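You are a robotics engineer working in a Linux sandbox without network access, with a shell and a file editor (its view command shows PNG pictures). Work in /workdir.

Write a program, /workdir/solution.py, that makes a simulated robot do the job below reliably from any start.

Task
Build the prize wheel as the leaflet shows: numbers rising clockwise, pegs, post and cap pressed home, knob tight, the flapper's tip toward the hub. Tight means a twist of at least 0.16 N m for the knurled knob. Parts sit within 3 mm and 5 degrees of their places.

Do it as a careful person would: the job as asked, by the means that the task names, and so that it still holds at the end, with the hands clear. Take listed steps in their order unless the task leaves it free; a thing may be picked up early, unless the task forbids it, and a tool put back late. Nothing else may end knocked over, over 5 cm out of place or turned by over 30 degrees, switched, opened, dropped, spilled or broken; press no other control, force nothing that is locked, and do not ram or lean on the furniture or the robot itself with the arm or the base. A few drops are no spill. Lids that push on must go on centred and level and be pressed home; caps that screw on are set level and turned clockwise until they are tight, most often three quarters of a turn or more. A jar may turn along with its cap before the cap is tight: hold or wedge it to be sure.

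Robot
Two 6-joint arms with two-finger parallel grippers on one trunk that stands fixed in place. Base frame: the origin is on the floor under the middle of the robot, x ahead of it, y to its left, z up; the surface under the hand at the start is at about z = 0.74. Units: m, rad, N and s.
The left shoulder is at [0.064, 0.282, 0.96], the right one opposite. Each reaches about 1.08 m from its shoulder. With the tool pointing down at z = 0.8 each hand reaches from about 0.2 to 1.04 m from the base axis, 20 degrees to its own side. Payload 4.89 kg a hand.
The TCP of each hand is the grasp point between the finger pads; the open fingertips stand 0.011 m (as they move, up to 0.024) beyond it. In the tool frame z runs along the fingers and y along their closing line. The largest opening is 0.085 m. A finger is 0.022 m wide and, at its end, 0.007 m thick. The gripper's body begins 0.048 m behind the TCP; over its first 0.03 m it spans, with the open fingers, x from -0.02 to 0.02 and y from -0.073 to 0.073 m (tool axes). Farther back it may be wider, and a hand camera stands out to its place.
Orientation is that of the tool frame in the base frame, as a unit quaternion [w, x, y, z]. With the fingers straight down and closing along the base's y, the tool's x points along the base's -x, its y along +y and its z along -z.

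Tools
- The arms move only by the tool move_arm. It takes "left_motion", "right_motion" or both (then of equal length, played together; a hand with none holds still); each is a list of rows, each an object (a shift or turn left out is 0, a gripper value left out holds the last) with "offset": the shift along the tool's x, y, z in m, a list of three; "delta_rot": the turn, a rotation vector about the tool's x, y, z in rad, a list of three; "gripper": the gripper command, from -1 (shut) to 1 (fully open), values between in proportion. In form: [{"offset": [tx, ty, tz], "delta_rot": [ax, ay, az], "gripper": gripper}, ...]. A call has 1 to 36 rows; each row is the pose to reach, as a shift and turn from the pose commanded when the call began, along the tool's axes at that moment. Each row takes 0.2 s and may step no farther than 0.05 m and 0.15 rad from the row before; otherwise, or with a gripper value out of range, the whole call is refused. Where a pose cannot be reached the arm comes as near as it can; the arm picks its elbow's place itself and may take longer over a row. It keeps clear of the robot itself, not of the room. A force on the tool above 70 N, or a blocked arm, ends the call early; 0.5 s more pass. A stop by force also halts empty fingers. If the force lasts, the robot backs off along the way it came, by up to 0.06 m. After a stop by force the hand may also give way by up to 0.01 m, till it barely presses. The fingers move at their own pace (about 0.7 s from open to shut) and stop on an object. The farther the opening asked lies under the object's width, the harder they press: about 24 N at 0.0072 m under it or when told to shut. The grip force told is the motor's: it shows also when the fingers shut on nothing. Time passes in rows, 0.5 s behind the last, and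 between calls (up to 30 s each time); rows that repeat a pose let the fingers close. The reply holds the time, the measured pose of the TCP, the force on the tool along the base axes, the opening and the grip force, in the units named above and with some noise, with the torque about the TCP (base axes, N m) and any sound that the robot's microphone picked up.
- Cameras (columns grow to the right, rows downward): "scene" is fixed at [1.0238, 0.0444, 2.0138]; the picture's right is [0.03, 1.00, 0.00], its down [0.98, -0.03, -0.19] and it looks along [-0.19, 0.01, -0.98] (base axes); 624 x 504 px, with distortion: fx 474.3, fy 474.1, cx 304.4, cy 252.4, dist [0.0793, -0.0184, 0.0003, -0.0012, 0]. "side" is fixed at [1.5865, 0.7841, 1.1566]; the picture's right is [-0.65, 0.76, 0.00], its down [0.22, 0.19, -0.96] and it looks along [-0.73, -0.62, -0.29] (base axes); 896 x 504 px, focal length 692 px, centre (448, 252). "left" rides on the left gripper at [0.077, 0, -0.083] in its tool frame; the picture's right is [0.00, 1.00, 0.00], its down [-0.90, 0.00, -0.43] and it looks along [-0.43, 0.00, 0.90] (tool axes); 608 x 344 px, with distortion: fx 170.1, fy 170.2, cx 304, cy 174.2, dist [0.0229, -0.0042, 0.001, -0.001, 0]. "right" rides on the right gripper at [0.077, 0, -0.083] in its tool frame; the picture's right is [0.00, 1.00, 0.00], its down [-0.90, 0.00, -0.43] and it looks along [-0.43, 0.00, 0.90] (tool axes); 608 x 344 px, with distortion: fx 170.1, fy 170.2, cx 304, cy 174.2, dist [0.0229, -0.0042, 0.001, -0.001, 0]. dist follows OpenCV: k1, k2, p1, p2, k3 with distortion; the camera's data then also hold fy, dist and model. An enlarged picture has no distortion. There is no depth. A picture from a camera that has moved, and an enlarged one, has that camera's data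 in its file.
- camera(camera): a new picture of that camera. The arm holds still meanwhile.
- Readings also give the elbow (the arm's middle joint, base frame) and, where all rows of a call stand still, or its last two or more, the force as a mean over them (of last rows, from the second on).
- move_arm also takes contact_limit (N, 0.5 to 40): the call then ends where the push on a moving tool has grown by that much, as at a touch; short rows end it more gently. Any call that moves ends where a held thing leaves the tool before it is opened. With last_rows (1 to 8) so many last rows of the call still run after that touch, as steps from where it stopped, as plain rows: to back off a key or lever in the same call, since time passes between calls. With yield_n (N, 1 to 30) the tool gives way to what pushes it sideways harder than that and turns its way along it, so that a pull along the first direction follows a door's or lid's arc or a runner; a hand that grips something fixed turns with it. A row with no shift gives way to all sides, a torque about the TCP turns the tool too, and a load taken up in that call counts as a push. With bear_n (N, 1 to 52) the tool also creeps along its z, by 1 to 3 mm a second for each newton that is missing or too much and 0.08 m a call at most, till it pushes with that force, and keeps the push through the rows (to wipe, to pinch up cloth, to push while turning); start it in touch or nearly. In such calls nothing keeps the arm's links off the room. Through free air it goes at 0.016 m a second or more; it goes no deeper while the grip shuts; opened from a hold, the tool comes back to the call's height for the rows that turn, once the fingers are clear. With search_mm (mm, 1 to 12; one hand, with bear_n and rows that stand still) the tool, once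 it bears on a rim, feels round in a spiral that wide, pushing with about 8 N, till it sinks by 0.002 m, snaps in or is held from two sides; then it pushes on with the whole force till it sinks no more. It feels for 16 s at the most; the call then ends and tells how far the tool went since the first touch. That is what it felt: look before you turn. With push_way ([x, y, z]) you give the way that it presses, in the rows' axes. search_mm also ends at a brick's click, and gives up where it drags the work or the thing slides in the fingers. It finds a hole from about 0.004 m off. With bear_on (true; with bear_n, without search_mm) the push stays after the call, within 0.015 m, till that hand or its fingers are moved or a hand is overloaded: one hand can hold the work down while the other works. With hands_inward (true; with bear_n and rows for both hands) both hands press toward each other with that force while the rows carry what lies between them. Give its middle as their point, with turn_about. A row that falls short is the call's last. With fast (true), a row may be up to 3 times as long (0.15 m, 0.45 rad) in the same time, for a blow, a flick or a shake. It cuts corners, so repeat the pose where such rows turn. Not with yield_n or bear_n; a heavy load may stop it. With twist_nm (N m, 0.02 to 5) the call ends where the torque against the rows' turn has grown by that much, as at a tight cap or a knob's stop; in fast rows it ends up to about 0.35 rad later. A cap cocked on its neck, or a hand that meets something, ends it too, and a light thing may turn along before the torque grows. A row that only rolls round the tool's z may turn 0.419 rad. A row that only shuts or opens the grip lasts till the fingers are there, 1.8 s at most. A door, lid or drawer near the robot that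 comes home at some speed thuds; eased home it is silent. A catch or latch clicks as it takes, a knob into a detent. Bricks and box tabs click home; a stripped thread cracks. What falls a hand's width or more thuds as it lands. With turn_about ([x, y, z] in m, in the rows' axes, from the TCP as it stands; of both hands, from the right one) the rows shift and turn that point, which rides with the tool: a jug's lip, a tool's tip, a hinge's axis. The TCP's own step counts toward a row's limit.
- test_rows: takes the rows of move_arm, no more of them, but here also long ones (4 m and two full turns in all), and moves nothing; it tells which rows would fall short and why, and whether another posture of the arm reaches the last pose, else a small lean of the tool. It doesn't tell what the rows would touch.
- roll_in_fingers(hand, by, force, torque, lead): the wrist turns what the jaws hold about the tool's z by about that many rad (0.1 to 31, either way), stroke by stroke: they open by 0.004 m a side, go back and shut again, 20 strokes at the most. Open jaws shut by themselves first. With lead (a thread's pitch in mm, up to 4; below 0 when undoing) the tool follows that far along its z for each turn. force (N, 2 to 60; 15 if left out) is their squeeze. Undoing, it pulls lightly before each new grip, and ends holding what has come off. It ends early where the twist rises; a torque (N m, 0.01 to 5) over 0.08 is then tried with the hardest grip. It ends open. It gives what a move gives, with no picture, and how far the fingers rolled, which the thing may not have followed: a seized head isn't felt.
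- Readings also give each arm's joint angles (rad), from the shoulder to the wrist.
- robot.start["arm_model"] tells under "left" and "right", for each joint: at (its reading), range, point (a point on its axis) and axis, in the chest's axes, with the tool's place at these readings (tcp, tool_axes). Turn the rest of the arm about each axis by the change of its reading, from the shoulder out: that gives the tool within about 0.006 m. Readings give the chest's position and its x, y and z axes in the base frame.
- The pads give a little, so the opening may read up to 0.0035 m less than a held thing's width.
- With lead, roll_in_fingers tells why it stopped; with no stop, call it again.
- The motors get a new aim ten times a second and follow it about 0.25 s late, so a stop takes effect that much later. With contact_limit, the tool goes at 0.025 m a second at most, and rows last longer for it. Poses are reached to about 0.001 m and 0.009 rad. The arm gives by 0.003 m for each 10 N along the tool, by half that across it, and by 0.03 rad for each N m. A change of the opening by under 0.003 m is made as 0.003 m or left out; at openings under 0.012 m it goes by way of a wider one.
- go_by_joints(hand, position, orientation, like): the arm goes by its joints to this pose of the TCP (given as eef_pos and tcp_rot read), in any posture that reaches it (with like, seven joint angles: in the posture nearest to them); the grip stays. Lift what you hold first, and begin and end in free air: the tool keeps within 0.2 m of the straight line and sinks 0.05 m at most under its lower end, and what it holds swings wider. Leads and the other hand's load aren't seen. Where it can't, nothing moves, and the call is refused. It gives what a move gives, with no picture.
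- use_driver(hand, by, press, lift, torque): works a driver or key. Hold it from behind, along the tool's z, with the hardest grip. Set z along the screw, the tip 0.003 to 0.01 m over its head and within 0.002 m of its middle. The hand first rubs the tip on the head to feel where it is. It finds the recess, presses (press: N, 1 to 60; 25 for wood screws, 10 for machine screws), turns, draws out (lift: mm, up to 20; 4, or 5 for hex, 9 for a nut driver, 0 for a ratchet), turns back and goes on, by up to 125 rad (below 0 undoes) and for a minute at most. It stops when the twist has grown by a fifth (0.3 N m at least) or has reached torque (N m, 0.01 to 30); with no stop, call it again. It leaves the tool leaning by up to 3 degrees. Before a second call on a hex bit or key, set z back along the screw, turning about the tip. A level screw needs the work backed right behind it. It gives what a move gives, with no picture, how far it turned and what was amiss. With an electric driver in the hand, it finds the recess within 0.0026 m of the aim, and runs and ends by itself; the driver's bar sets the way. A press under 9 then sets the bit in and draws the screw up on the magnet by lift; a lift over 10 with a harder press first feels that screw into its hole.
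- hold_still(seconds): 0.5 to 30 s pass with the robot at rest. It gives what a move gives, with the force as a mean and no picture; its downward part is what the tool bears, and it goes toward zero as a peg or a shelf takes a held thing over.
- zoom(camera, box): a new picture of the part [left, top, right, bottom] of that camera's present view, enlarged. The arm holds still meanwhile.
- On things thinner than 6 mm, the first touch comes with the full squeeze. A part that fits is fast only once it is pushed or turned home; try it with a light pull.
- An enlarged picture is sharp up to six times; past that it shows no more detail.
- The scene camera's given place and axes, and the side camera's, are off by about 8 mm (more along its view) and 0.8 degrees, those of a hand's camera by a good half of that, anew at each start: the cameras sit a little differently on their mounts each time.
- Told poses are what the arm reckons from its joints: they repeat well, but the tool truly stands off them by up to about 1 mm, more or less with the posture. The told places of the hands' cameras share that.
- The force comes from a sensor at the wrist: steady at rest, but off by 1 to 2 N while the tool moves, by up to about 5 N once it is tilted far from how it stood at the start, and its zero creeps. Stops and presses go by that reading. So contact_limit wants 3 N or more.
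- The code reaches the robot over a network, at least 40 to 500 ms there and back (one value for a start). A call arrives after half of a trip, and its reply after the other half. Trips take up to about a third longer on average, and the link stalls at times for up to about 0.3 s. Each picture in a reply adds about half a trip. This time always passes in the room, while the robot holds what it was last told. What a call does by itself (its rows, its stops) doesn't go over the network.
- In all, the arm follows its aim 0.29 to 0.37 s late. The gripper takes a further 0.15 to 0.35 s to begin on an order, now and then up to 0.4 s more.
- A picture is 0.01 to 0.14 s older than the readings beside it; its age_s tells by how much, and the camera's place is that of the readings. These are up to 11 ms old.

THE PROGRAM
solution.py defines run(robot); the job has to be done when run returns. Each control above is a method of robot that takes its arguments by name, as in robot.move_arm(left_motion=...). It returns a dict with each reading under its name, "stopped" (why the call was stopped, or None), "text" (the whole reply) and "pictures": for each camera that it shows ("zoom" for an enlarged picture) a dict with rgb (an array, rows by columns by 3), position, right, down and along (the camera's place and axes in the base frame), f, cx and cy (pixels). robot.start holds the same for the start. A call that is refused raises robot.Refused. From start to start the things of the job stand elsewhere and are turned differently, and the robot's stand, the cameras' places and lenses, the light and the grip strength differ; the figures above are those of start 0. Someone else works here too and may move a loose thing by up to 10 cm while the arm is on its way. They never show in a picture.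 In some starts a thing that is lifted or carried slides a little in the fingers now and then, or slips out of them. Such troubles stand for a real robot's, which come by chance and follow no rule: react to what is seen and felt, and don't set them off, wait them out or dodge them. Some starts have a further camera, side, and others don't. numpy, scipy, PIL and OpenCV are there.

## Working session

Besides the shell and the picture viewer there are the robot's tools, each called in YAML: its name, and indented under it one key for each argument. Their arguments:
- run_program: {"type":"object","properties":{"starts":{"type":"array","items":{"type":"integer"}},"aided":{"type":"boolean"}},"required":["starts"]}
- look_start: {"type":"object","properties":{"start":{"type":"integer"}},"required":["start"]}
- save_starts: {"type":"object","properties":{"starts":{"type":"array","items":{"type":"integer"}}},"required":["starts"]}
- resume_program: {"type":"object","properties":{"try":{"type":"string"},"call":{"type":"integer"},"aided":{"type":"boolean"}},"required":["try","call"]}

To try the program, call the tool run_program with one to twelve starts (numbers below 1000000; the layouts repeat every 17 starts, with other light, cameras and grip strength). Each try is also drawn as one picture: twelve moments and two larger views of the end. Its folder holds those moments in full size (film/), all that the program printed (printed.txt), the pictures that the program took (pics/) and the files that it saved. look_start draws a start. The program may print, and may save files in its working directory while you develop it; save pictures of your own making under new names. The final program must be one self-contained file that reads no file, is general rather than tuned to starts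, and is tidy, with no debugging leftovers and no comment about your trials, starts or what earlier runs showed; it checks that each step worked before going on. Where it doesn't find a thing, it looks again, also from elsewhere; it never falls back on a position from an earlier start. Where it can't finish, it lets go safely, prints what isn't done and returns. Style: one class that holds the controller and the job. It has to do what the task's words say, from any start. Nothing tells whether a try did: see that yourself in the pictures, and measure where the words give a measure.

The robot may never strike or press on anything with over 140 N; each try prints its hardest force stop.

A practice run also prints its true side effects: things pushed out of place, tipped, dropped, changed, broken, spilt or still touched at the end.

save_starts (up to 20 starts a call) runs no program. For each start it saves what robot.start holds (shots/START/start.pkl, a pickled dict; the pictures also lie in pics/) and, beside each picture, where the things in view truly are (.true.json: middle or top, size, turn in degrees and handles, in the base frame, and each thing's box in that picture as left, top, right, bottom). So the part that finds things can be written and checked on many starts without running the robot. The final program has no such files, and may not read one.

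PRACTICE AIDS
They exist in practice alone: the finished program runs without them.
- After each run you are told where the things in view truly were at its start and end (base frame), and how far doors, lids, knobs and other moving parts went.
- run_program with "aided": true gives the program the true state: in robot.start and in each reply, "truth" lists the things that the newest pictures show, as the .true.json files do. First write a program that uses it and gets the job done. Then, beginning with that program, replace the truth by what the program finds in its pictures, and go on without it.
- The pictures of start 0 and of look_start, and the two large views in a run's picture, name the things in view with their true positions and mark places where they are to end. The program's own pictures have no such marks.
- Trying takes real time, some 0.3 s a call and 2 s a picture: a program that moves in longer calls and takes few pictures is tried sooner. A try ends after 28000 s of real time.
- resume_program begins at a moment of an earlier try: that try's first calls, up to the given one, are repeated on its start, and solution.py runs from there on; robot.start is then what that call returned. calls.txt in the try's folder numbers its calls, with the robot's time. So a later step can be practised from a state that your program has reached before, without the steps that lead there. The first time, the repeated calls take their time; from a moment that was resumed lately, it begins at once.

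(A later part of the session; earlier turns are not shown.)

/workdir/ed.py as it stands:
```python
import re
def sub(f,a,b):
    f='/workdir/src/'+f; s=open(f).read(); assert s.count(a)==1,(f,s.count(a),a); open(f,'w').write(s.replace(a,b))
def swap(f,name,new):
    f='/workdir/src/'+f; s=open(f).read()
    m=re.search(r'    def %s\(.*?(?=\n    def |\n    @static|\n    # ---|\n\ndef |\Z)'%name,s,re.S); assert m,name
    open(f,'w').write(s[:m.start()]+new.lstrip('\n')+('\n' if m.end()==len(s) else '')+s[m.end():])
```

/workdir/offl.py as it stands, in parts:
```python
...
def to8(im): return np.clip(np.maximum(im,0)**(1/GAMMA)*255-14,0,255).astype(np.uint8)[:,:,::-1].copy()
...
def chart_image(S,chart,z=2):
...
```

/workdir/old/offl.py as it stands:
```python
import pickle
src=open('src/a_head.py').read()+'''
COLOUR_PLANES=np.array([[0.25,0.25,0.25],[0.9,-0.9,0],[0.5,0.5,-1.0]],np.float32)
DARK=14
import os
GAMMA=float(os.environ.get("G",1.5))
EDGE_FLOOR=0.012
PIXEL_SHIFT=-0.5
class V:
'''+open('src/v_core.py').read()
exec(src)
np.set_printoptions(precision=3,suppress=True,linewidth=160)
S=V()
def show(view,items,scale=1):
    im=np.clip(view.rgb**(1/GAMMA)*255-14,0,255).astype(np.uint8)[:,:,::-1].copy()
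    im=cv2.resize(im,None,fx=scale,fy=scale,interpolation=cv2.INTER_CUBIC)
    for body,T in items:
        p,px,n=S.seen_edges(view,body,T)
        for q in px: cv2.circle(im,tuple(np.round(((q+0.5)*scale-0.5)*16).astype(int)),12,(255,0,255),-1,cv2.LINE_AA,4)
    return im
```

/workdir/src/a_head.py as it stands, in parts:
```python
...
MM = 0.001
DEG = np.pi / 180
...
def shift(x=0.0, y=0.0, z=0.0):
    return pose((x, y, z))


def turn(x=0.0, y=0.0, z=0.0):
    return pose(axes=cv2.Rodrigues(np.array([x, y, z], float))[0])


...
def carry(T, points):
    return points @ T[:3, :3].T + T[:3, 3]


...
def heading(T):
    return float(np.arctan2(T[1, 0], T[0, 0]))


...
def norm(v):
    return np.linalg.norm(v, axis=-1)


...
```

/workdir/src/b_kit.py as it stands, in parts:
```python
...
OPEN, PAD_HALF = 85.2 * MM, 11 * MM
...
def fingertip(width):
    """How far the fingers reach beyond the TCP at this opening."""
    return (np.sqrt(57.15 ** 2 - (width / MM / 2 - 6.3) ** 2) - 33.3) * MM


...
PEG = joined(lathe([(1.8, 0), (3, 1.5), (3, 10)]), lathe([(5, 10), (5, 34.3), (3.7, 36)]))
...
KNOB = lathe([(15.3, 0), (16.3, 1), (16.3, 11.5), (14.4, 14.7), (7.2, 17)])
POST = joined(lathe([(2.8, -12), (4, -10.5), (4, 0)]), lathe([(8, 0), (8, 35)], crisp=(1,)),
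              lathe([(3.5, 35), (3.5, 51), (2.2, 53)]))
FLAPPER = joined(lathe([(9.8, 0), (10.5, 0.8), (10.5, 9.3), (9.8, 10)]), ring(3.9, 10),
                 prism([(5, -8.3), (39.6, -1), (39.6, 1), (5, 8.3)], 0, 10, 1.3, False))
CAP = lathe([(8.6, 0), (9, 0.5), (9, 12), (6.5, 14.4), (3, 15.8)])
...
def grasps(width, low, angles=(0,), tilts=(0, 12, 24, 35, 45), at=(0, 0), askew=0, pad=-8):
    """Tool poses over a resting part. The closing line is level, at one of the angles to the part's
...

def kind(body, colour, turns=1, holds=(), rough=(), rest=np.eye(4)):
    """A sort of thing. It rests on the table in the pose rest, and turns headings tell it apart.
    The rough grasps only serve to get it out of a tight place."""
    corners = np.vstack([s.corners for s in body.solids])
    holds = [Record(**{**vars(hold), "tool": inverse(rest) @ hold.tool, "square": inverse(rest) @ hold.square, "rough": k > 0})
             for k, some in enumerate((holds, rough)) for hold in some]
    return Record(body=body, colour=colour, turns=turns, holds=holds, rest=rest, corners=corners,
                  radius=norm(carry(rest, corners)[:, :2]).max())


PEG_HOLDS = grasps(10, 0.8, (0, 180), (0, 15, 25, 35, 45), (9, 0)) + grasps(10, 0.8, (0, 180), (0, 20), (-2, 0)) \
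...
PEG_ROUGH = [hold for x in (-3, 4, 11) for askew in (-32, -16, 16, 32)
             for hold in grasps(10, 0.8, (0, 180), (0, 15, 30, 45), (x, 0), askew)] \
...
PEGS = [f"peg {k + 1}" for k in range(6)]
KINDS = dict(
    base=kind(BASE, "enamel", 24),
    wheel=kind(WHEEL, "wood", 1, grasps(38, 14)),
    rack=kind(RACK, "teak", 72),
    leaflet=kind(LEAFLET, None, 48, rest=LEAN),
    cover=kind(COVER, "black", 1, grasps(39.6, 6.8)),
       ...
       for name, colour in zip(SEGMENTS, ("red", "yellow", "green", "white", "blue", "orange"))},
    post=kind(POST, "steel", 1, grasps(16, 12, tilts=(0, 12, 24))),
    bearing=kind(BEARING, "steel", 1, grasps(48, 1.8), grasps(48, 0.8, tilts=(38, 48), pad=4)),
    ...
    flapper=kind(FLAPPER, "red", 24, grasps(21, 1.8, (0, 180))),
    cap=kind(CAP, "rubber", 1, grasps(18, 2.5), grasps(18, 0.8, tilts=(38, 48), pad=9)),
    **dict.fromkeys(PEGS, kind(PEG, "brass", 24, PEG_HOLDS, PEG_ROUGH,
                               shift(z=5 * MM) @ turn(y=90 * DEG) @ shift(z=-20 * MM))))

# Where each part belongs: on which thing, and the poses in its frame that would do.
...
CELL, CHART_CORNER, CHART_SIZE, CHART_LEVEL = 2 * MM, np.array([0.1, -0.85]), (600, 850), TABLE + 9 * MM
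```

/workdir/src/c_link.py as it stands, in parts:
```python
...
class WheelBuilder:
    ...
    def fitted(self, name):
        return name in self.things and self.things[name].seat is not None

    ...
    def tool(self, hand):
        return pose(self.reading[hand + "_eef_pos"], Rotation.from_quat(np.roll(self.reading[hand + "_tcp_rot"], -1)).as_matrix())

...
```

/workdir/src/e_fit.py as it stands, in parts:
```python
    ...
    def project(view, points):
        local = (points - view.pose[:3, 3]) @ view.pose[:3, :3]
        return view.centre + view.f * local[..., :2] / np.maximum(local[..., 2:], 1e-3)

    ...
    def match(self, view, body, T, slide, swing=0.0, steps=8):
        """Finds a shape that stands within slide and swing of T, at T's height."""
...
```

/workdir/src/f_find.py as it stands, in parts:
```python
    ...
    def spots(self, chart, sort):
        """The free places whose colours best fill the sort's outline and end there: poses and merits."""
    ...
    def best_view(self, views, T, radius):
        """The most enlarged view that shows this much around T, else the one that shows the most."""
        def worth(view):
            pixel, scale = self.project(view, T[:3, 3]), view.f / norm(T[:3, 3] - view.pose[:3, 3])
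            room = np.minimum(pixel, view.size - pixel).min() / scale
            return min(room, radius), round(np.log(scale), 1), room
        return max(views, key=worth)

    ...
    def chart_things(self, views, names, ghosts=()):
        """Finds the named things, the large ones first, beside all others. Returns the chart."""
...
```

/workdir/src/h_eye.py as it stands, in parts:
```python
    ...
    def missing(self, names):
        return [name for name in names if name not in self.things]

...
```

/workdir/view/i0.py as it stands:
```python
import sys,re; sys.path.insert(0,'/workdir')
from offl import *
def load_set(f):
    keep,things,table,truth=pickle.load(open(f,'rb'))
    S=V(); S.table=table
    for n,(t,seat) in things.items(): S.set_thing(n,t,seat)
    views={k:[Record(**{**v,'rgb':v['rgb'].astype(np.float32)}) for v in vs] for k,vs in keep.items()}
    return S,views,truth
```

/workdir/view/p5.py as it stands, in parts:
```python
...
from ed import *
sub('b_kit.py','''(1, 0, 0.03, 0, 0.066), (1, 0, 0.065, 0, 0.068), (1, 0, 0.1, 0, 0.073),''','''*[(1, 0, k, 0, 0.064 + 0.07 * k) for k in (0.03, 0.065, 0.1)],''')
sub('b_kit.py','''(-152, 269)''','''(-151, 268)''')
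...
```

```bash
cd /workdir && cat > view/j3.py <<'E'
from i0 import *
ims=[]
for r in (71,74,77,80):
    f=f'runs/030_start{r}/set_small.pkl'
    if not os.path.exists(f): continue
    S,views,truth=load_set(f)
    seen={}
    for tr in truth:
        for t in tr: seen[t['name']]=t
    print(r,S.things['base'].T[:3,3],heading(S.things['base'].T)/DEG,S.things['rack'].T[:3,3], 'missing',S.missing(KINDS))
    for n,t in seen.items():
        if re.search('cap|knob|flap|post',n):
            print('  ',n,{k:v for k,v in t.items() if k not in('name','box')})
            c=np.array(t.get('centre') or t.get('middle'))
            v=S.best_view(views['scene'],shift(*c),0.05); p=S.project(v,c)
            im=cv2.getRectSubPix(to8(v.rgb),(90,90),tuple(map(float,p)))
            ims.append(cv2.resize(im,None,fx=3,fy=3,interpolation=cv2.INTER_CUBIC))
while len(ims)%4: ims.append(0*ims[0])
cv2.imwrite('view/j3.png',np.vstack([np.hstack(ims[k:k+4]) for k in range(0,len(ims),4)]))
E
python3 view/j3.py
```

```text
71 [ 0.69  -0.039  0.74 ] 89.83549741729229 [ 0.526 -0.097  0.74 ] missing ['segment 4', 'segment 5', 'segment 6', 'post', 'knob', 'flapper', 'cap', 'peg 4', 'peg 6']
   red flapper {'centre': [0.442, 0.296, 0.745], 'size': [0.05, 0.021, 0.01], 'yaw': 170.0, 'tilt': 0, 'foot_top_z': [0.74, 0.75]}
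74 [ 0.79 -0.14  0.74] 89.86046249740316 [ 0.633 -0.199  0.74 ] missing ['post', 'knob', 'flapper', 'cap', 'peg 1', 'peg 2', 'peg 4', 'peg 5']
   red flapper {'centre': [0.662, 0.144, 0.745], 'size': [0.05, 0.021, 0.01], 'yaw': 175.0, 'tilt': 0, 'foot_top_z': [0.74, 0.75]}
77 [ 0.84 -0.14  0.74] 89.66653750301218 [ 0.676 -0.196  0.74 ] missing ['post', 'knob', 'flapper', 'cap', 'peg 1', 'peg 2', 'peg 3', 'peg 4', 'peg 5', 'peg 6']
   red flapper {'centre': [0.62, 0.365, 0.745], 'size': [0.05, 0.021, 0.01], 'yaw': -26.0, 'tilt': 0, 'foot_top_z': [0.74, 0.75]}
80 [ 0.74 -0.09  0.74] 90.25750644160709 [ 0.575 -0.146  0.74 ] missing ['segment 4', 'segment 5', 'segment 6', 'post', 'knob', 'flapper', 'cap', 'peg 3', 'peg 4', 'peg 5', 'peg 6']
   red flapper {'centre': [0.669, -0.232, 0.747], 'size': [0.05, 0.021, 0.01], 'yaw': -10.0, 'tilt': 90, 'foot_top_z': [0.731, 0.763]}
```

```bash
cd /workdir && cat > view/j3.py <<'E'
from i0 import *
ims=[]
for r in (71,74,77,80):
    f=f'runs/030_start{r}/set_small.pkl'
    S,views,truth=load_set(f)
    print(r,sorted({t['name'] for tr in truth for t in tr}))
    chart=S.chart(views['scene'])
    im=chart_image(S,chart,2)
    lo=np.int32((S.table[0]-CHART_CORNER)/CELL*2); hi=np.int32((S.table[1]-CHART_CORNER)/CELL*2)
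    cv2.imwrite(f'view/j3_{r}.png',im[lo[0]:hi[0],lo[1]:hi[1]])
    print(lo,hi)
E
python3 view/j3.py; grep -h thrown runs/030_start*/printed.txt | grep -E "cap|knob|post|flap"
```

```text
71 ['blue segment', 'brass peg', 'green segment', 'hub cover', 'orange segment', 'red flapper', 'red segment', 'thrust bearing', 'white segment', 'wooden wheel', 'yellow segment']
[158 240] [ 996 1424]
74 ['blue segment', 'brass peg', 'green segment', 'hub cover', 'orange segment', 'red flapper', 'red segment', 'thrust bearing', 'white segment', 'wooden wheel', 'yellow segment']
[222 136] [1092 1318]
77 ['blue segment', 'brass peg', 'green segment', 'hub cover', 'orange segment', 'red flapper', 'red segment', 'thrust bearing', 'white segment', 'wooden wheel', 'yellow segment']
[224 126] [1148 1324]
80 ['blue segment', 'brass peg', 'green segment', 'hub cover', 'orange segment', 'red flapper', 'red segment', 'thrust bearing', 'white segment', 'wooden wheel', 'yellow segment']
[210 186] [1046 1372]
thrown cap [0.64 0.35] [0.99 0.11]
thrown knob [ 0.68 -0.27] [-0.97  0.25]
thrown flapper [0.42 0.29] [-1.   -0.01]
thrown post [0.62 0.11] [-0.7   0.71]
thrown cap [0.64 0.37] [-0.91 -0.42]
thrown knob [0.62 0.29] [ 0.04 -1.  ]
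thrown flapper [0.62 0.29] [0.6 0.8]
thrown cap [0.48 0.22] [-0.53 -0.85]
thrown knob [0.6  0.22] [ 0.86 -0.51]
thrown flapper [0.64 0.38] [0.96 0.28]
thrown post [0.64 0.16] [-0.77 -0.64]
thrown cap [ 0.63 -0.34] [-1.    0.01]
thrown knob [0.69 0.24] [-0.74 -0.68]
thrown flapper [ 0.69 -0.3 ] [ 0.62 -0.78]
thrown post [0.43 0.22] [ 0.98 -0.22]
```

```bash
cd /workdir && cat > view/j4.py <<'E'
import glob,re,collections,numpy as np
stat=collections.defaultdict(list)
for d in sorted(glob.glob('/workdir/runs/*')):
    if int(d.split('/')[-1][:3])<18: continue
    try: L=open(d+'/printed.txt').read().splitlines()
    except: continue
    out=[]; first=False
    for l in L:
        m=re.match(r'\[(\d+) (\d+)s\] (\w+) (.*)',l)
        if not m: continue
        if m[3]=='grip': first=True
        if m[3]=='DROP': out.append('DROP-'+m[4].split('(')[0].replace(' ','')[:3])
        if m[3]=='load' and first:
            first=False
            tw=np.array([float(x) for x in re.search(r'\[(.*)\]',m[4])[1].split()])
            out.append('%s%.1f'%(m[4][:3],np.linalg.norm(tw[:3])))
    if len(out)>8: print(d.split('/')[-1],' '.join(out))
E
python3 view/j4.py
```

```text
018_start17 bea0.7 whe0.6 seg0.8 seg0.4 seg0.6 seg0.7 DROP-seg seg0.4 seg5.2 peg0.7 DROP-peg peg0.2 peg1.2
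018_start18 bea0.8 whe0.2 seg0.5 seg0.8 seg0.2 seg1.2 seg0.9 seg0.2 peg0.9 peg1.1 peg1.2
018_start19 bea0.3 whe0.5 seg0.5 seg0.6 seg1.2 seg0.5 seg0.5 seg0.6 peg0.6 peg0.6 peg2.1 peg0.4
018_start20 bea0.4 whe0.3 seg0.4 seg0.4 seg0.3 seg0.8 seg0.3 seg0.7 peg0.7 peg0.8 peg0.2
019_start17 bea0.3 whe0.4 seg0.3 seg0.6 seg0.5 seg1.6 seg0.5 DROP-seg seg0.5 peg0.5 peg0.6 peg0.9 peg0.7 DROP-peg peg1.1 peg0.5 DROP-cov cov0.5 kno0.3
019_start18 bea0.5 whe0.3 DROP-seg seg0.4 seg1.4 seg0.6 seg0.7 seg0.6 DROP-seg seg0.2 peg1.0 peg1.3 peg1.1 peg0.9 peg1.5 peg1.6 cov0.5 kno0.5
019_start19 bea0.4 whe0.6 seg0.4 seg0.4 seg3.3 seg1.3 seg3.8 seg0.7 peg0.7 peg0.4 DROP-peg peg1.4 peg1.5 peg0.7 peg0.7 peg1.3 cov0.6 kno0.7
019_start20 bea0.5 whe0.6 seg0.3 seg0.1 seg0.4 seg0.4 seg0.7 seg0.4 peg0.5 peg0.7 peg0.1 peg0.6 peg0.4 peg0.9 cov0.4 kno0.6
020_start21 bea0.3 whe0.5 seg0.5 seg0.3 peg1.1 peg1.1 peg1.1 peg1.1 pos0.6 fla0.5 cap0.4
020_start22 bea0.5 whe0.5 seg0.5 seg0.7 peg0.4 peg0.2 peg0.5 peg1.8 pos1.3 fla0.4 cap0.9
020_start23 bea0.5 whe0.6 seg0.4 seg0.6 peg1.3 peg0.7 peg2.1 peg1.0 peg0.9 pos0.6 fla0.5 cap0.5
020_start24 bea0.2 whe0.5 seg0.3 seg0.3 peg0.3 peg0.4 peg0.7 DROP-peg peg0.6
027_start25 bea0.6 whe0.6 seg0.6 seg0.8 seg0.6 seg1.1 seg0.7 seg0.2 peg0.8 peg0.6 peg1.1 peg1.1 peg0.9 peg0.5 cov1.1 kno0.8 pos0.6 fla1.4 cap0.2
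027_start27 bea0.6 whe0.6 seg0.4 seg2.2 seg0.0 seg1.3 DROP-seg seg0.7 seg0.5 DROP-peg peg0.5 peg1.2 peg1.6 peg0.4 peg1.5 peg1.4 cov0.9 kno2.3 pos0.3 fla0.4 cap0.4
027_start28 bea1.0 whe0.6 seg0.6 seg0.9 seg0.8 seg1.3 seg0.9 seg0.5 peg0.7 peg1.4 peg1.3 peg0.2 peg0.6 peg0.4 cov0.9 kno1.4 pos0.5 fla0.9 cap1.1
028_start29 bea0.3 whe0.7 seg0.7 seg0.8 seg0.6 seg0.4 seg0.4 seg0.7 peg1.2 peg0.6 peg1.5 peg0.5 peg1.4 peg0.5 cov0.4 kno0.5 pos0.5 fla0.4 cap0.3
028_start30 bea0.2 whe0.5 seg0.9 seg1.4 DROP-seg seg0.7 seg0.4 seg0.3 seg7.3 peg0.8 peg0.7 DROP-peg peg0.3 peg0.3 peg1.1 peg0.7 cov0.6 kno0.3 pos0.4 fla0.3 cap0.8
028_start43 bea0.4 DROP-peg whe0.7 seg0.3 seg0.7 seg0.6 seg0.8 seg1.0 seg0.6 peg0.6 peg0.6 peg0.6 peg0.3 peg1.1
028_start45 bea0.6 whe0.2 DROP-seg seg0.2 seg2.9 seg7.8 seg0.4 seg0.5 DROP-seg seg3.5 DROP-peg peg1.1 peg0.7 peg1.0 DROP-peg peg1.4 peg1.3 peg0.7 seg0.2 cov0.3 kno0.5 pos0.6 fla0.9 cap0.5
029_start31 bea0.3 whe0.2 seg0.4 seg0.3 seg0.6 seg0.3 seg0.1 seg0.3 peg1.2 peg0.2 peg1.3 peg0.8 peg1.0 peg1.4 cov0.4 kno0.5 pos0.6 fla0.7 cap0.4
029_start32 bea0.8 whe0.9 seg1.5 seg0.7 seg1.0 seg0.8 seg0.5 seg1.3 peg0.8 peg0.4 peg0.8 peg1.0 peg0.4 peg1.0 cov0.9 kno1.2 pos0.1 fla0.3 cap0.4
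029_start33 bea0.5 whe0.3 seg0.8 seg6.7 seg0.7 seg0.9 seg0.8 DROP-seg DROP-seg seg4.0 peg0.5 peg1.3 peg0.3 peg0.4 peg0.5 DROP-peg DROP-peg peg0.7 cov0.6 kno0.8 pos0.7 fla0.8 cap0.3
029_start60 DROP-bea bea0.5 whe0.8 seg0.8 seg0.8 seg0.3 seg0.6 seg0.6 seg0.8 peg0.9 peg1.5 peg0.7 peg0.7 peg0.5 peg0.1 peg0.8
030_start74 bea0.1 whe0.3 seg0.6 seg0.7 seg0.4 seg0.4 seg2.2 DROP-seg seg0.1
030_start77 bea0.4 whe0.3 seg0.5 seg0.7 seg0.6 seg0.6 seg0.9 seg0.2 seg0.3
```

```bash
cd /workdir && cat > view/j5.py <<'E'
from i0 import *
ims=[]
for r in (71,74,77,80):
    f=f'runs/030_start{r}/set_small.pkl'
    S,views,truth=load_set(f)
    S.ghosts=[]
    chart=S.chart_things(views['scene'],['knob','cap','flapper'])
    chart=S.chart(views['scene'])
    for n in ('knob','cap','flapper','post'):
        if n=='post':
            sort=kind(POST,'steel',24,rest=shift(z=8*MM)@turn(y=90*DEG)@shift(z=-17.5*MM))
            ch=S.chart_things(views['scene'],[])
            sp=S.spots(ch,sort); print(r,[(T[:2,3],round(m,2)) for T,m in sp])
            T=sp[0][0] if sp else None
        else: T=S.things[n].T if n in S.things else None
        if T is None: ims.append(np.zeros((300,300,3),np.uint8)); continue
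        v=S.best_view(views['scene'],T,0.05); p=S.project(v,T[:3,3])
        im=cv2.getRectSubPix(to8(v.rgb),(100,100),tuple(map(float,p)))
        ims.append(cv2.resize(im,None,fx=3,fy=3,interpolation=cv2.INTER_CUBIC))
cv2.imwrite('view/j3.png',np.vstack([np.hstack(ims[k:k+4]) for k in range(0,len(ims),4)]))
E
python3 view/j5.py
```

```text
71 [(array([0.601, 0.069]), 0.26)]
74 [(array([0.344, 0.415]), 0.51), (array([ 0.342, -0.405]), 0.2), (array([0.335, 0.233]), 0.13)]
77 [(array([0.7, 0.2]), 0.54), (array([0.403, 0.13 ]), 0.34), (array([0.398, 0.235]), 0.2)]
80 [(array([0.421, 0.219]), 0.25)]
```

View /workdir/view/j3.png

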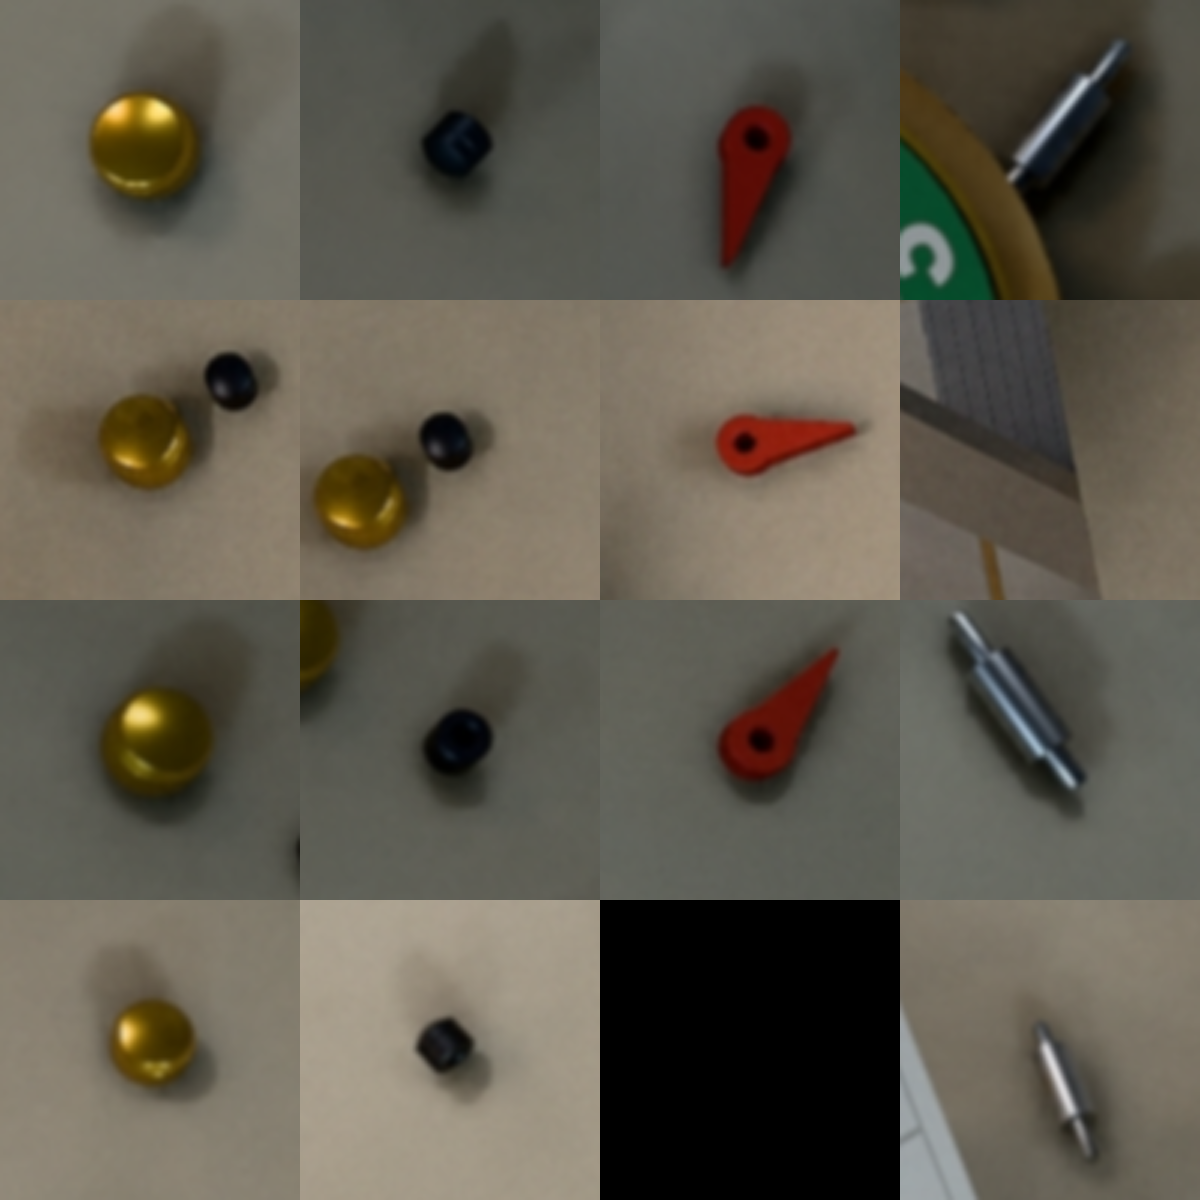

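```bash
cd /workdir && cat > view/j6.py <<'E'
import glob,re,numpy as np
for d in sorted(glob.glob('/workdir/runs/*')):
    try: L=open(d+'/printed.txt').read().splitlines()
    except: continue
    base=None; loc={}
    for l in L:
        m=re.match(r'\[(\d+) (\d+)s\] (\w+) (.*)',l)
        if not m: continue
        p=re.search(r'\(([-\d.]+) ([-\d.]+) ([-\d.]+) h',m[4])
        if m[3]=='locate' and p:
            n=re.match(r'[a-z]+( \d)?(?= )',m[4])[0]
            loc[n]=np.array([float(x) for x in p.groups()])
            if n in('base','wheel'): base=loc[n]
        if m[3]=='grip': t0=int(m[2])
        if m[3]=='DROP':
            n=m[4].split(' (')[0]; q=np.array([float(x) for x in p.groups()])
            b=loc.get('base',base)
            print(d.split('/')[-1],n,'+%ds'%(int(m[2])-t0),'z %.0f'%q[2],'moved %.0f'%np.linalg.norm((q-loc[n])[:2]),'from base: start %.0f drop %.0f'%(np.linalg.norm((loc[n]-b)[:2]),np.linalg.norm((q-b)[:2])) if b is not None else '')
E
python3 view/j6.py
```

```text
015_start0 peg 3 +3s z 90 moved 58 from base: start 613 drop 567
018_start17 segment 5 +4s z 105 moved 77 from base: start 477 drop 401
018_start17 peg 3 +4s z 151 moved 22 from base: start 131 drop 109
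019_start17 segment 6 +1s z 49 moved 0 from base: start 361 drop 361
019_start17 peg 1 +4s z 80 moved 88 from base: start 522 drop 444
019_start17 cover +3s z 90 moved 243 from base: start 476 drop 261
019_start18 segment 1 +3s z 61 moved 166 from base: start 501 drop 345
019_start18 segment 6 +4s z 109 moved 107 from base: start 224 drop 117
019_start19 peg 3 +4s z 143 moved 88 from base: start 445 drop 362
020_start24 peg 4 +2s z 54 moved 1 from base: start 262 drop 262
027_start27 segment 5 +1s z 50 moved 0 from base: start 485 drop 485
027_start27 peg 3 +1s z 53 moved 1 from base: start 163 drop 163
028_start30 segment 3 +2s z 50 moved 0 from base: start 555 drop 555
028_start30 peg 6 +2s z 55 moved 0 from base: start 368 drop 369
028_start43 peg 1 +1s z 8 moved 2 from base: start 166 drop 165
028_start45 segment 1 +3s z 131 moved 17 from base: start 363 drop 347
028_start45 segment 6 +4s z 61 moved 180 from base: start 544 drop 377
028_start45 peg 6 +2s z 55 moved 0 from base: start 122 drop 122
028_start45 peg 2 +6s z 50 moved 463 from base: start 587 drop 184
029_start33 segment 6 +2s z 50 moved 0 from base: start 499 drop 499
029_start33 segment 6 +1s z 50 moved 1 from base: start 510 drop 509
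029_start33 peg 2 +4s z 113 moved 72 from base: start 301 drop 229
029_start33 peg 2 +5s z 85 moved 191 from base: start 299 drop 123
029_start60 bearing +4s z 87 moved 154 
030_start74 segment 6 +2s z 50 moved 0 from base: start 347 drop 346
```

```bash
cd /workdir && cp -r src old/src_0400 && python3 - <<'E'
from ed import *
sub('b_kit.py','''def kind(body, colour, turns=1, holds=(), rough=(), rest=np.eye(4)):
    """A sort of thing. It rests on the table in the pose rest, and turns headings tell it apart.
    The rough grasps only serve to get it out of a tight place."""
''','''def kind(body, colour, turns=1, holds=(), rough=(), rest=np.eye(4), pulls=range(0, 360, 15), righted=None):
    """A sort of thing. It rests on the table in the pose rest, and turns headings tell it apart.
    The rough grasps only serve to get it out of a tight place, and so do a fingertip's pulls, in these
    directions. A part that is upside down has to be laid down righted before it can be fitted."""
''')
sub('b_kit.py','''    return Record(body=body, colour=colour, turns=turns, holds=holds, rest=rest, corners=corners,
                  radius=norm(carry(rest, corners)[:, :2]).max())
''','''    return Record(body=body, colour=colour, turns=turns, holds=holds, rest=rest, pulls=np.array(pulls) * DEG,
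                  righted=righted, corners=corners, radius=norm(carry(rest, corners)[:, :2]).max())


def tipped(height, angle, middle):
    """How a part rests that is tipped by an angle, with a point of its axis at a height."""
    return shift(z=height * MM) @ turn(y=angle * DEG) @ shift(z=-middle * MM)
''')
sub('b_kit.py','grasps(16, 12, tilts=(0, 12, 24))),','grasps(16, 12, tilts=(0, 12, 24)), pulls=()),')
sub('b_kit.py','grasps(18, 0.8, tilts=(38, 48), pad=9)),','grasps(18, 0.8, tilts=(38, 48), pad=9), pulls=()),')
sub('b_kit.py','''    **dict.fromkeys(PEGS, kind(PEG, "brass", 24, PEG_HOLDS, PEG_ROUGH,
                               shift(z=5 * MM) @ turn(y=90 * DEG) @ shift(z=-20 * MM))))
''','''    **dict.fromkeys(PEGS, kind(PEG, "brass", 24, PEG_HOLDS, PEG_ROUGH, tipped(5, 90, 20), pulls=())))
# The other ways in which a part may come to rest when it has fallen.
FALLEN = dict(
    post=[kind(POST, "steel", 24, grasps(16, 1, (0, 180), (0, 25, 35, 45), (6, 0)),
               [hold for x in (-10, 8) for askew in (-25, 0, 25) for hold in grasps(16, 1, (0, 180), (0, 35), (x, 0), askew)],
               tipped(8, 90, 20), pulls=())],
    knob=[kind(KNOB, "brass", 24, grasps(32.6, 6, (0, 180), (0, 35, 45), (2, 0)), rest=tipped(16.3, 90, 8), pulls=()),
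          kind(KNOB, "brass", 1, grasps(32.6, 1, tilts=(45,), pad=-2), rest=tipped(0, 180, 17), righted=tipped(16.3, 90, 8))],
    flapper=[kind(FLAPPER, "red", 24, rest=shift(y=5 * MM, z=10.5 * MM) @ turn(y=13.8 * DEG) @ turn(x=90 * DEG), pulls=(90, 270))],
    cap=[kind(CAP, "rubber", 24, grasps(18, 1, (0, 180), (0, 35, 45), (4, 0)), rest=tipped(9, 90, 8), pulls=()),
         kind(CAP, "rubber", 1, grasps(18, 1, tilts=(45,), pad=-2), rest=tipped(0, 180, 15.8), pulls=(), righted=tipped(9, 90, 8))])
''')
E
cat > view/j7.py <<'E'
from i0 import *
# pad rectangles in the part's frame
for n,sorts in FALLEN.items():
    for sort in sorts:
        print(n,'rest zz %.0f'%sort.rest[2,2],'lowest corner %.1f'%(carry(sort.rest,sort.corners)[:,2].min()/MM))
        for h in sort.holds:
            if h.rough: continue
            tip=fingertip(h.width)
            c=carry(h.tool,np.array([(-PAD_HALF,0,tip),(PAD_HALF,0,tip)]))/MM
            lean=np.arccos(-h.tool[2,2])/DEG
            # where the end edge crosses the axis
            t=c[0,0]/(c[0,0]-c[1,0]) if abs(c[0,0]-c[1,0])>1e-6 else np.nan
            print('   tilt %3d lean %3d xz %+.1f corners'%(round(h.tilt/DEG),round(lean),h.tool[2,0]),c[:,[0,2]].round(1).tolist(),'axis crossing z %.1f (t %.2f)'%(c[0,2]+t*(c[1,2]-c[0,2]),t),
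               'righted low %.1f'%(carry(sort.righted,c*MM)[:,2].min()/MM) if sort.righted is not None else '')
E
python3 view/j7.py
```

```text
post rest zz 0 lowest corner -0.0
   tilt -45 lean 135 xz -0.7 corners [[-8.6, 41.6], [7.0, 26.0]] axis crossing z 33.0 (t 0.55) 
   tilt -35 lean 125 xz -0.8 corners [[-5.6, 43.3], [7.0, 25.3]] axis crossing z 35.3 (t 0.45) 
   tilt -25 lean 115 xz -0.9 corners [[-2.3, 44.5], [7.0, 24.5]] axis crossing z 39.6 (t 0.25) 
   tilt   0 lean  90 xz -1.0 corners [[7.0, 37.0], [7.0, 15.0]] axis crossing z nan (t nan) 
   tilt  25 lean  65 xz -0.9 corners [[7.0, 27.5], [-2.3, 7.5]] axis crossing z 12.4 (t 0.75) 
   tilt  35 lean  55 xz -0.8 corners [[7.0, 26.7], [-5.6, 8.7]] axis crossing z 16.7 (t 0.55) 
   tilt  45 lean  45 xz -0.7 corners [[7.0, 26.0], [-8.6, 10.4]] axis crossing z 19.0 (t 0.45) 
   tilt -45 lean  45 xz +0.7 corners [[-8.6, 10.4], [7.0, 26.0]] axis crossing z 19.0 (t 0.55) 
   tilt -35 lean  55 xz +0.8 corners [[-5.6, 8.7], [7.0, 26.7]] axis crossing z 16.7 (t 0.45) 
   tilt -25 lean  65 xz +0.9 corners [[-2.3, 7.5], [7.0, 27.5]] axis crossing z 12.4 (t 0.25) 
   tilt   0 lean  90 xz +1.0 corners [[7.0, 15.0], [7.0, 37.0]] axis crossing z nan (t nan) 
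   tilt  25 lean 115 xz +0.9 corners [[7.0, 24.5], [-2.3, 44.5]] axis crossing z 39.6 (t 0.75) 
   tilt  35 lean 125 xz +0.8 corners [[7.0, 25.3], [-5.6, 43.3]] axis crossing z 35.3 (t 0.55) 
   tilt  45 lean 135 xz +0.7 corners [[7.0, 26.0], [-8.6, 41.6]] axis crossing z 33.0 (t 0.45) 
knob rest zz 0 lowest corner 0.0
   tilt -45 lean 135 xz -0.7 corners [[-5.3, 25.6], [10.3, 10.0]] axis crossing z 20.3 (t 0.34) 
   tilt -35 lean 125 xz -0.8 corners [[-2.3, 27.3], [10.3, 9.3]] axis crossing z 24.0 (t 0.18) 
   tilt   0 lean  90 xz -1.0 corners [[10.3, 21.0], [10.3, -1.0]] axis crossing z nan (t nan) 
   tilt  35 lean  55 xz -0.8 corners [[10.3, 10.7], [-2.3, -7.3]] axis crossing z -4.0 (t 0.82) 
   tilt  45 lean  45 xz -0.7 corners [[10.3, 10.0], [-5.3, -5.6]] axis crossing z -0.3 (t 0.66) 
   tilt -45 lean  45 xz +0.7 corners [[-5.3, -5.6], [10.3, 10.0]] axis crossing z -0.3 (t 0.34) 
   tilt -35 lean  55 xz +0.8 corners [[-2.3, -7.3], [10.3, 10.7]] axis crossing z -4.0 (t 0.18) 
   tilt   0 lean  90 xz +1.0 corners [[10.3, -1.0], [10.3, 21.0]] axis crossing z nan (t nan) 
   tilt  35 lean 125 xz +0.8 corners [[10.3, 9.3], [-2.3, 27.3]] axis crossing z 24.0 (t 0.82) 
   tilt  45 lean 135 xz +0.7 corners [[10.3, 10.0], [-5.3, 25.6]] axis crossing z 20.3 (t 0.66) 
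knob rest zz -1 lowest corner 0.0
   tilt -45 lean 135 xz +0.7 corners [[-11.3, 0.4], [4.2, 16.0]] axis crossing z 11.8 (t 0.73) righted low 12.1
   tilt  45 lean 135 xz -0.7 corners [[-4.2, 16.0], [11.3, 0.4]] axis crossing z 11.8 (t 0.27) righted low 5.0
flapper rest zz 0 lowest corner 0.0
cap rest zz 0 lowest corner 0.0
   tilt -45 lean 135 xz -0.7 corners [[-7.6, 27.6], [8.0, 12.0]] axis crossing z 20.0 (t 0.49) 
   tilt -35 lean 125 xz -0.8 corners [[-4.6, 29.3], [8.0, 11.3]] axis crossing z 22.7 (t 0.37) 
   tilt   0 lean  90 xz -1.0 corners [[8.0, 23.0], [8.0, 1.0]] axis crossing z nan (t nan) 
   tilt  35 lean  55 xz -0.8 corners [[8.0, 12.7], [-4.6, -5.3]] axis crossing z 1.3 (t 0.63) 
   tilt  45 lean  45 xz -0.7 corners [[8.0, 12.0], [-7.6, -3.6]] axis crossing z 4.0 (t 0.51) 
   tilt -45 lean  45 xz +0.7 corners [[-7.6, -3.6], [8.0, 12.0]] axis crossing z 4.0 (t 0.49) 
   tilt -35 lean  55 xz +0.8 corners [[-4.6, -5.3], [8.0, 12.7]] axis crossing z 1.3 (t 0.37) 
   tilt   0 lean  90 xz +1.0 corners [[8.0, 1.0], [8.0, 23.0]] axis crossing z nan (t nan) 
   tilt  35 lean 125 xz +0.8 corners [[8.0, 11.3], [-4.6, 29.3]] axis crossing z 22.7 (t 0.63) 
   tilt  45 lean 135 xz +0.7 corners [[8.0, 12.0], [-7.6, 27.6]] axis crossing z 20.0 (t 0.51) 
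cap rest zz -1 lowest corner 0.0
   tilt -45 lean 135 xz +0.7 corners [[-11.3, -0.8], [4.2, 14.8]] axis crossing z 10.6 (t 0.73) righted low 4.8
   tilt  45 lean 135 xz -0.7 corners [[-4.2, 14.8], [11.3, -0.8]] axis crossing z 10.6 (t 0.27) righted low -2.3
```

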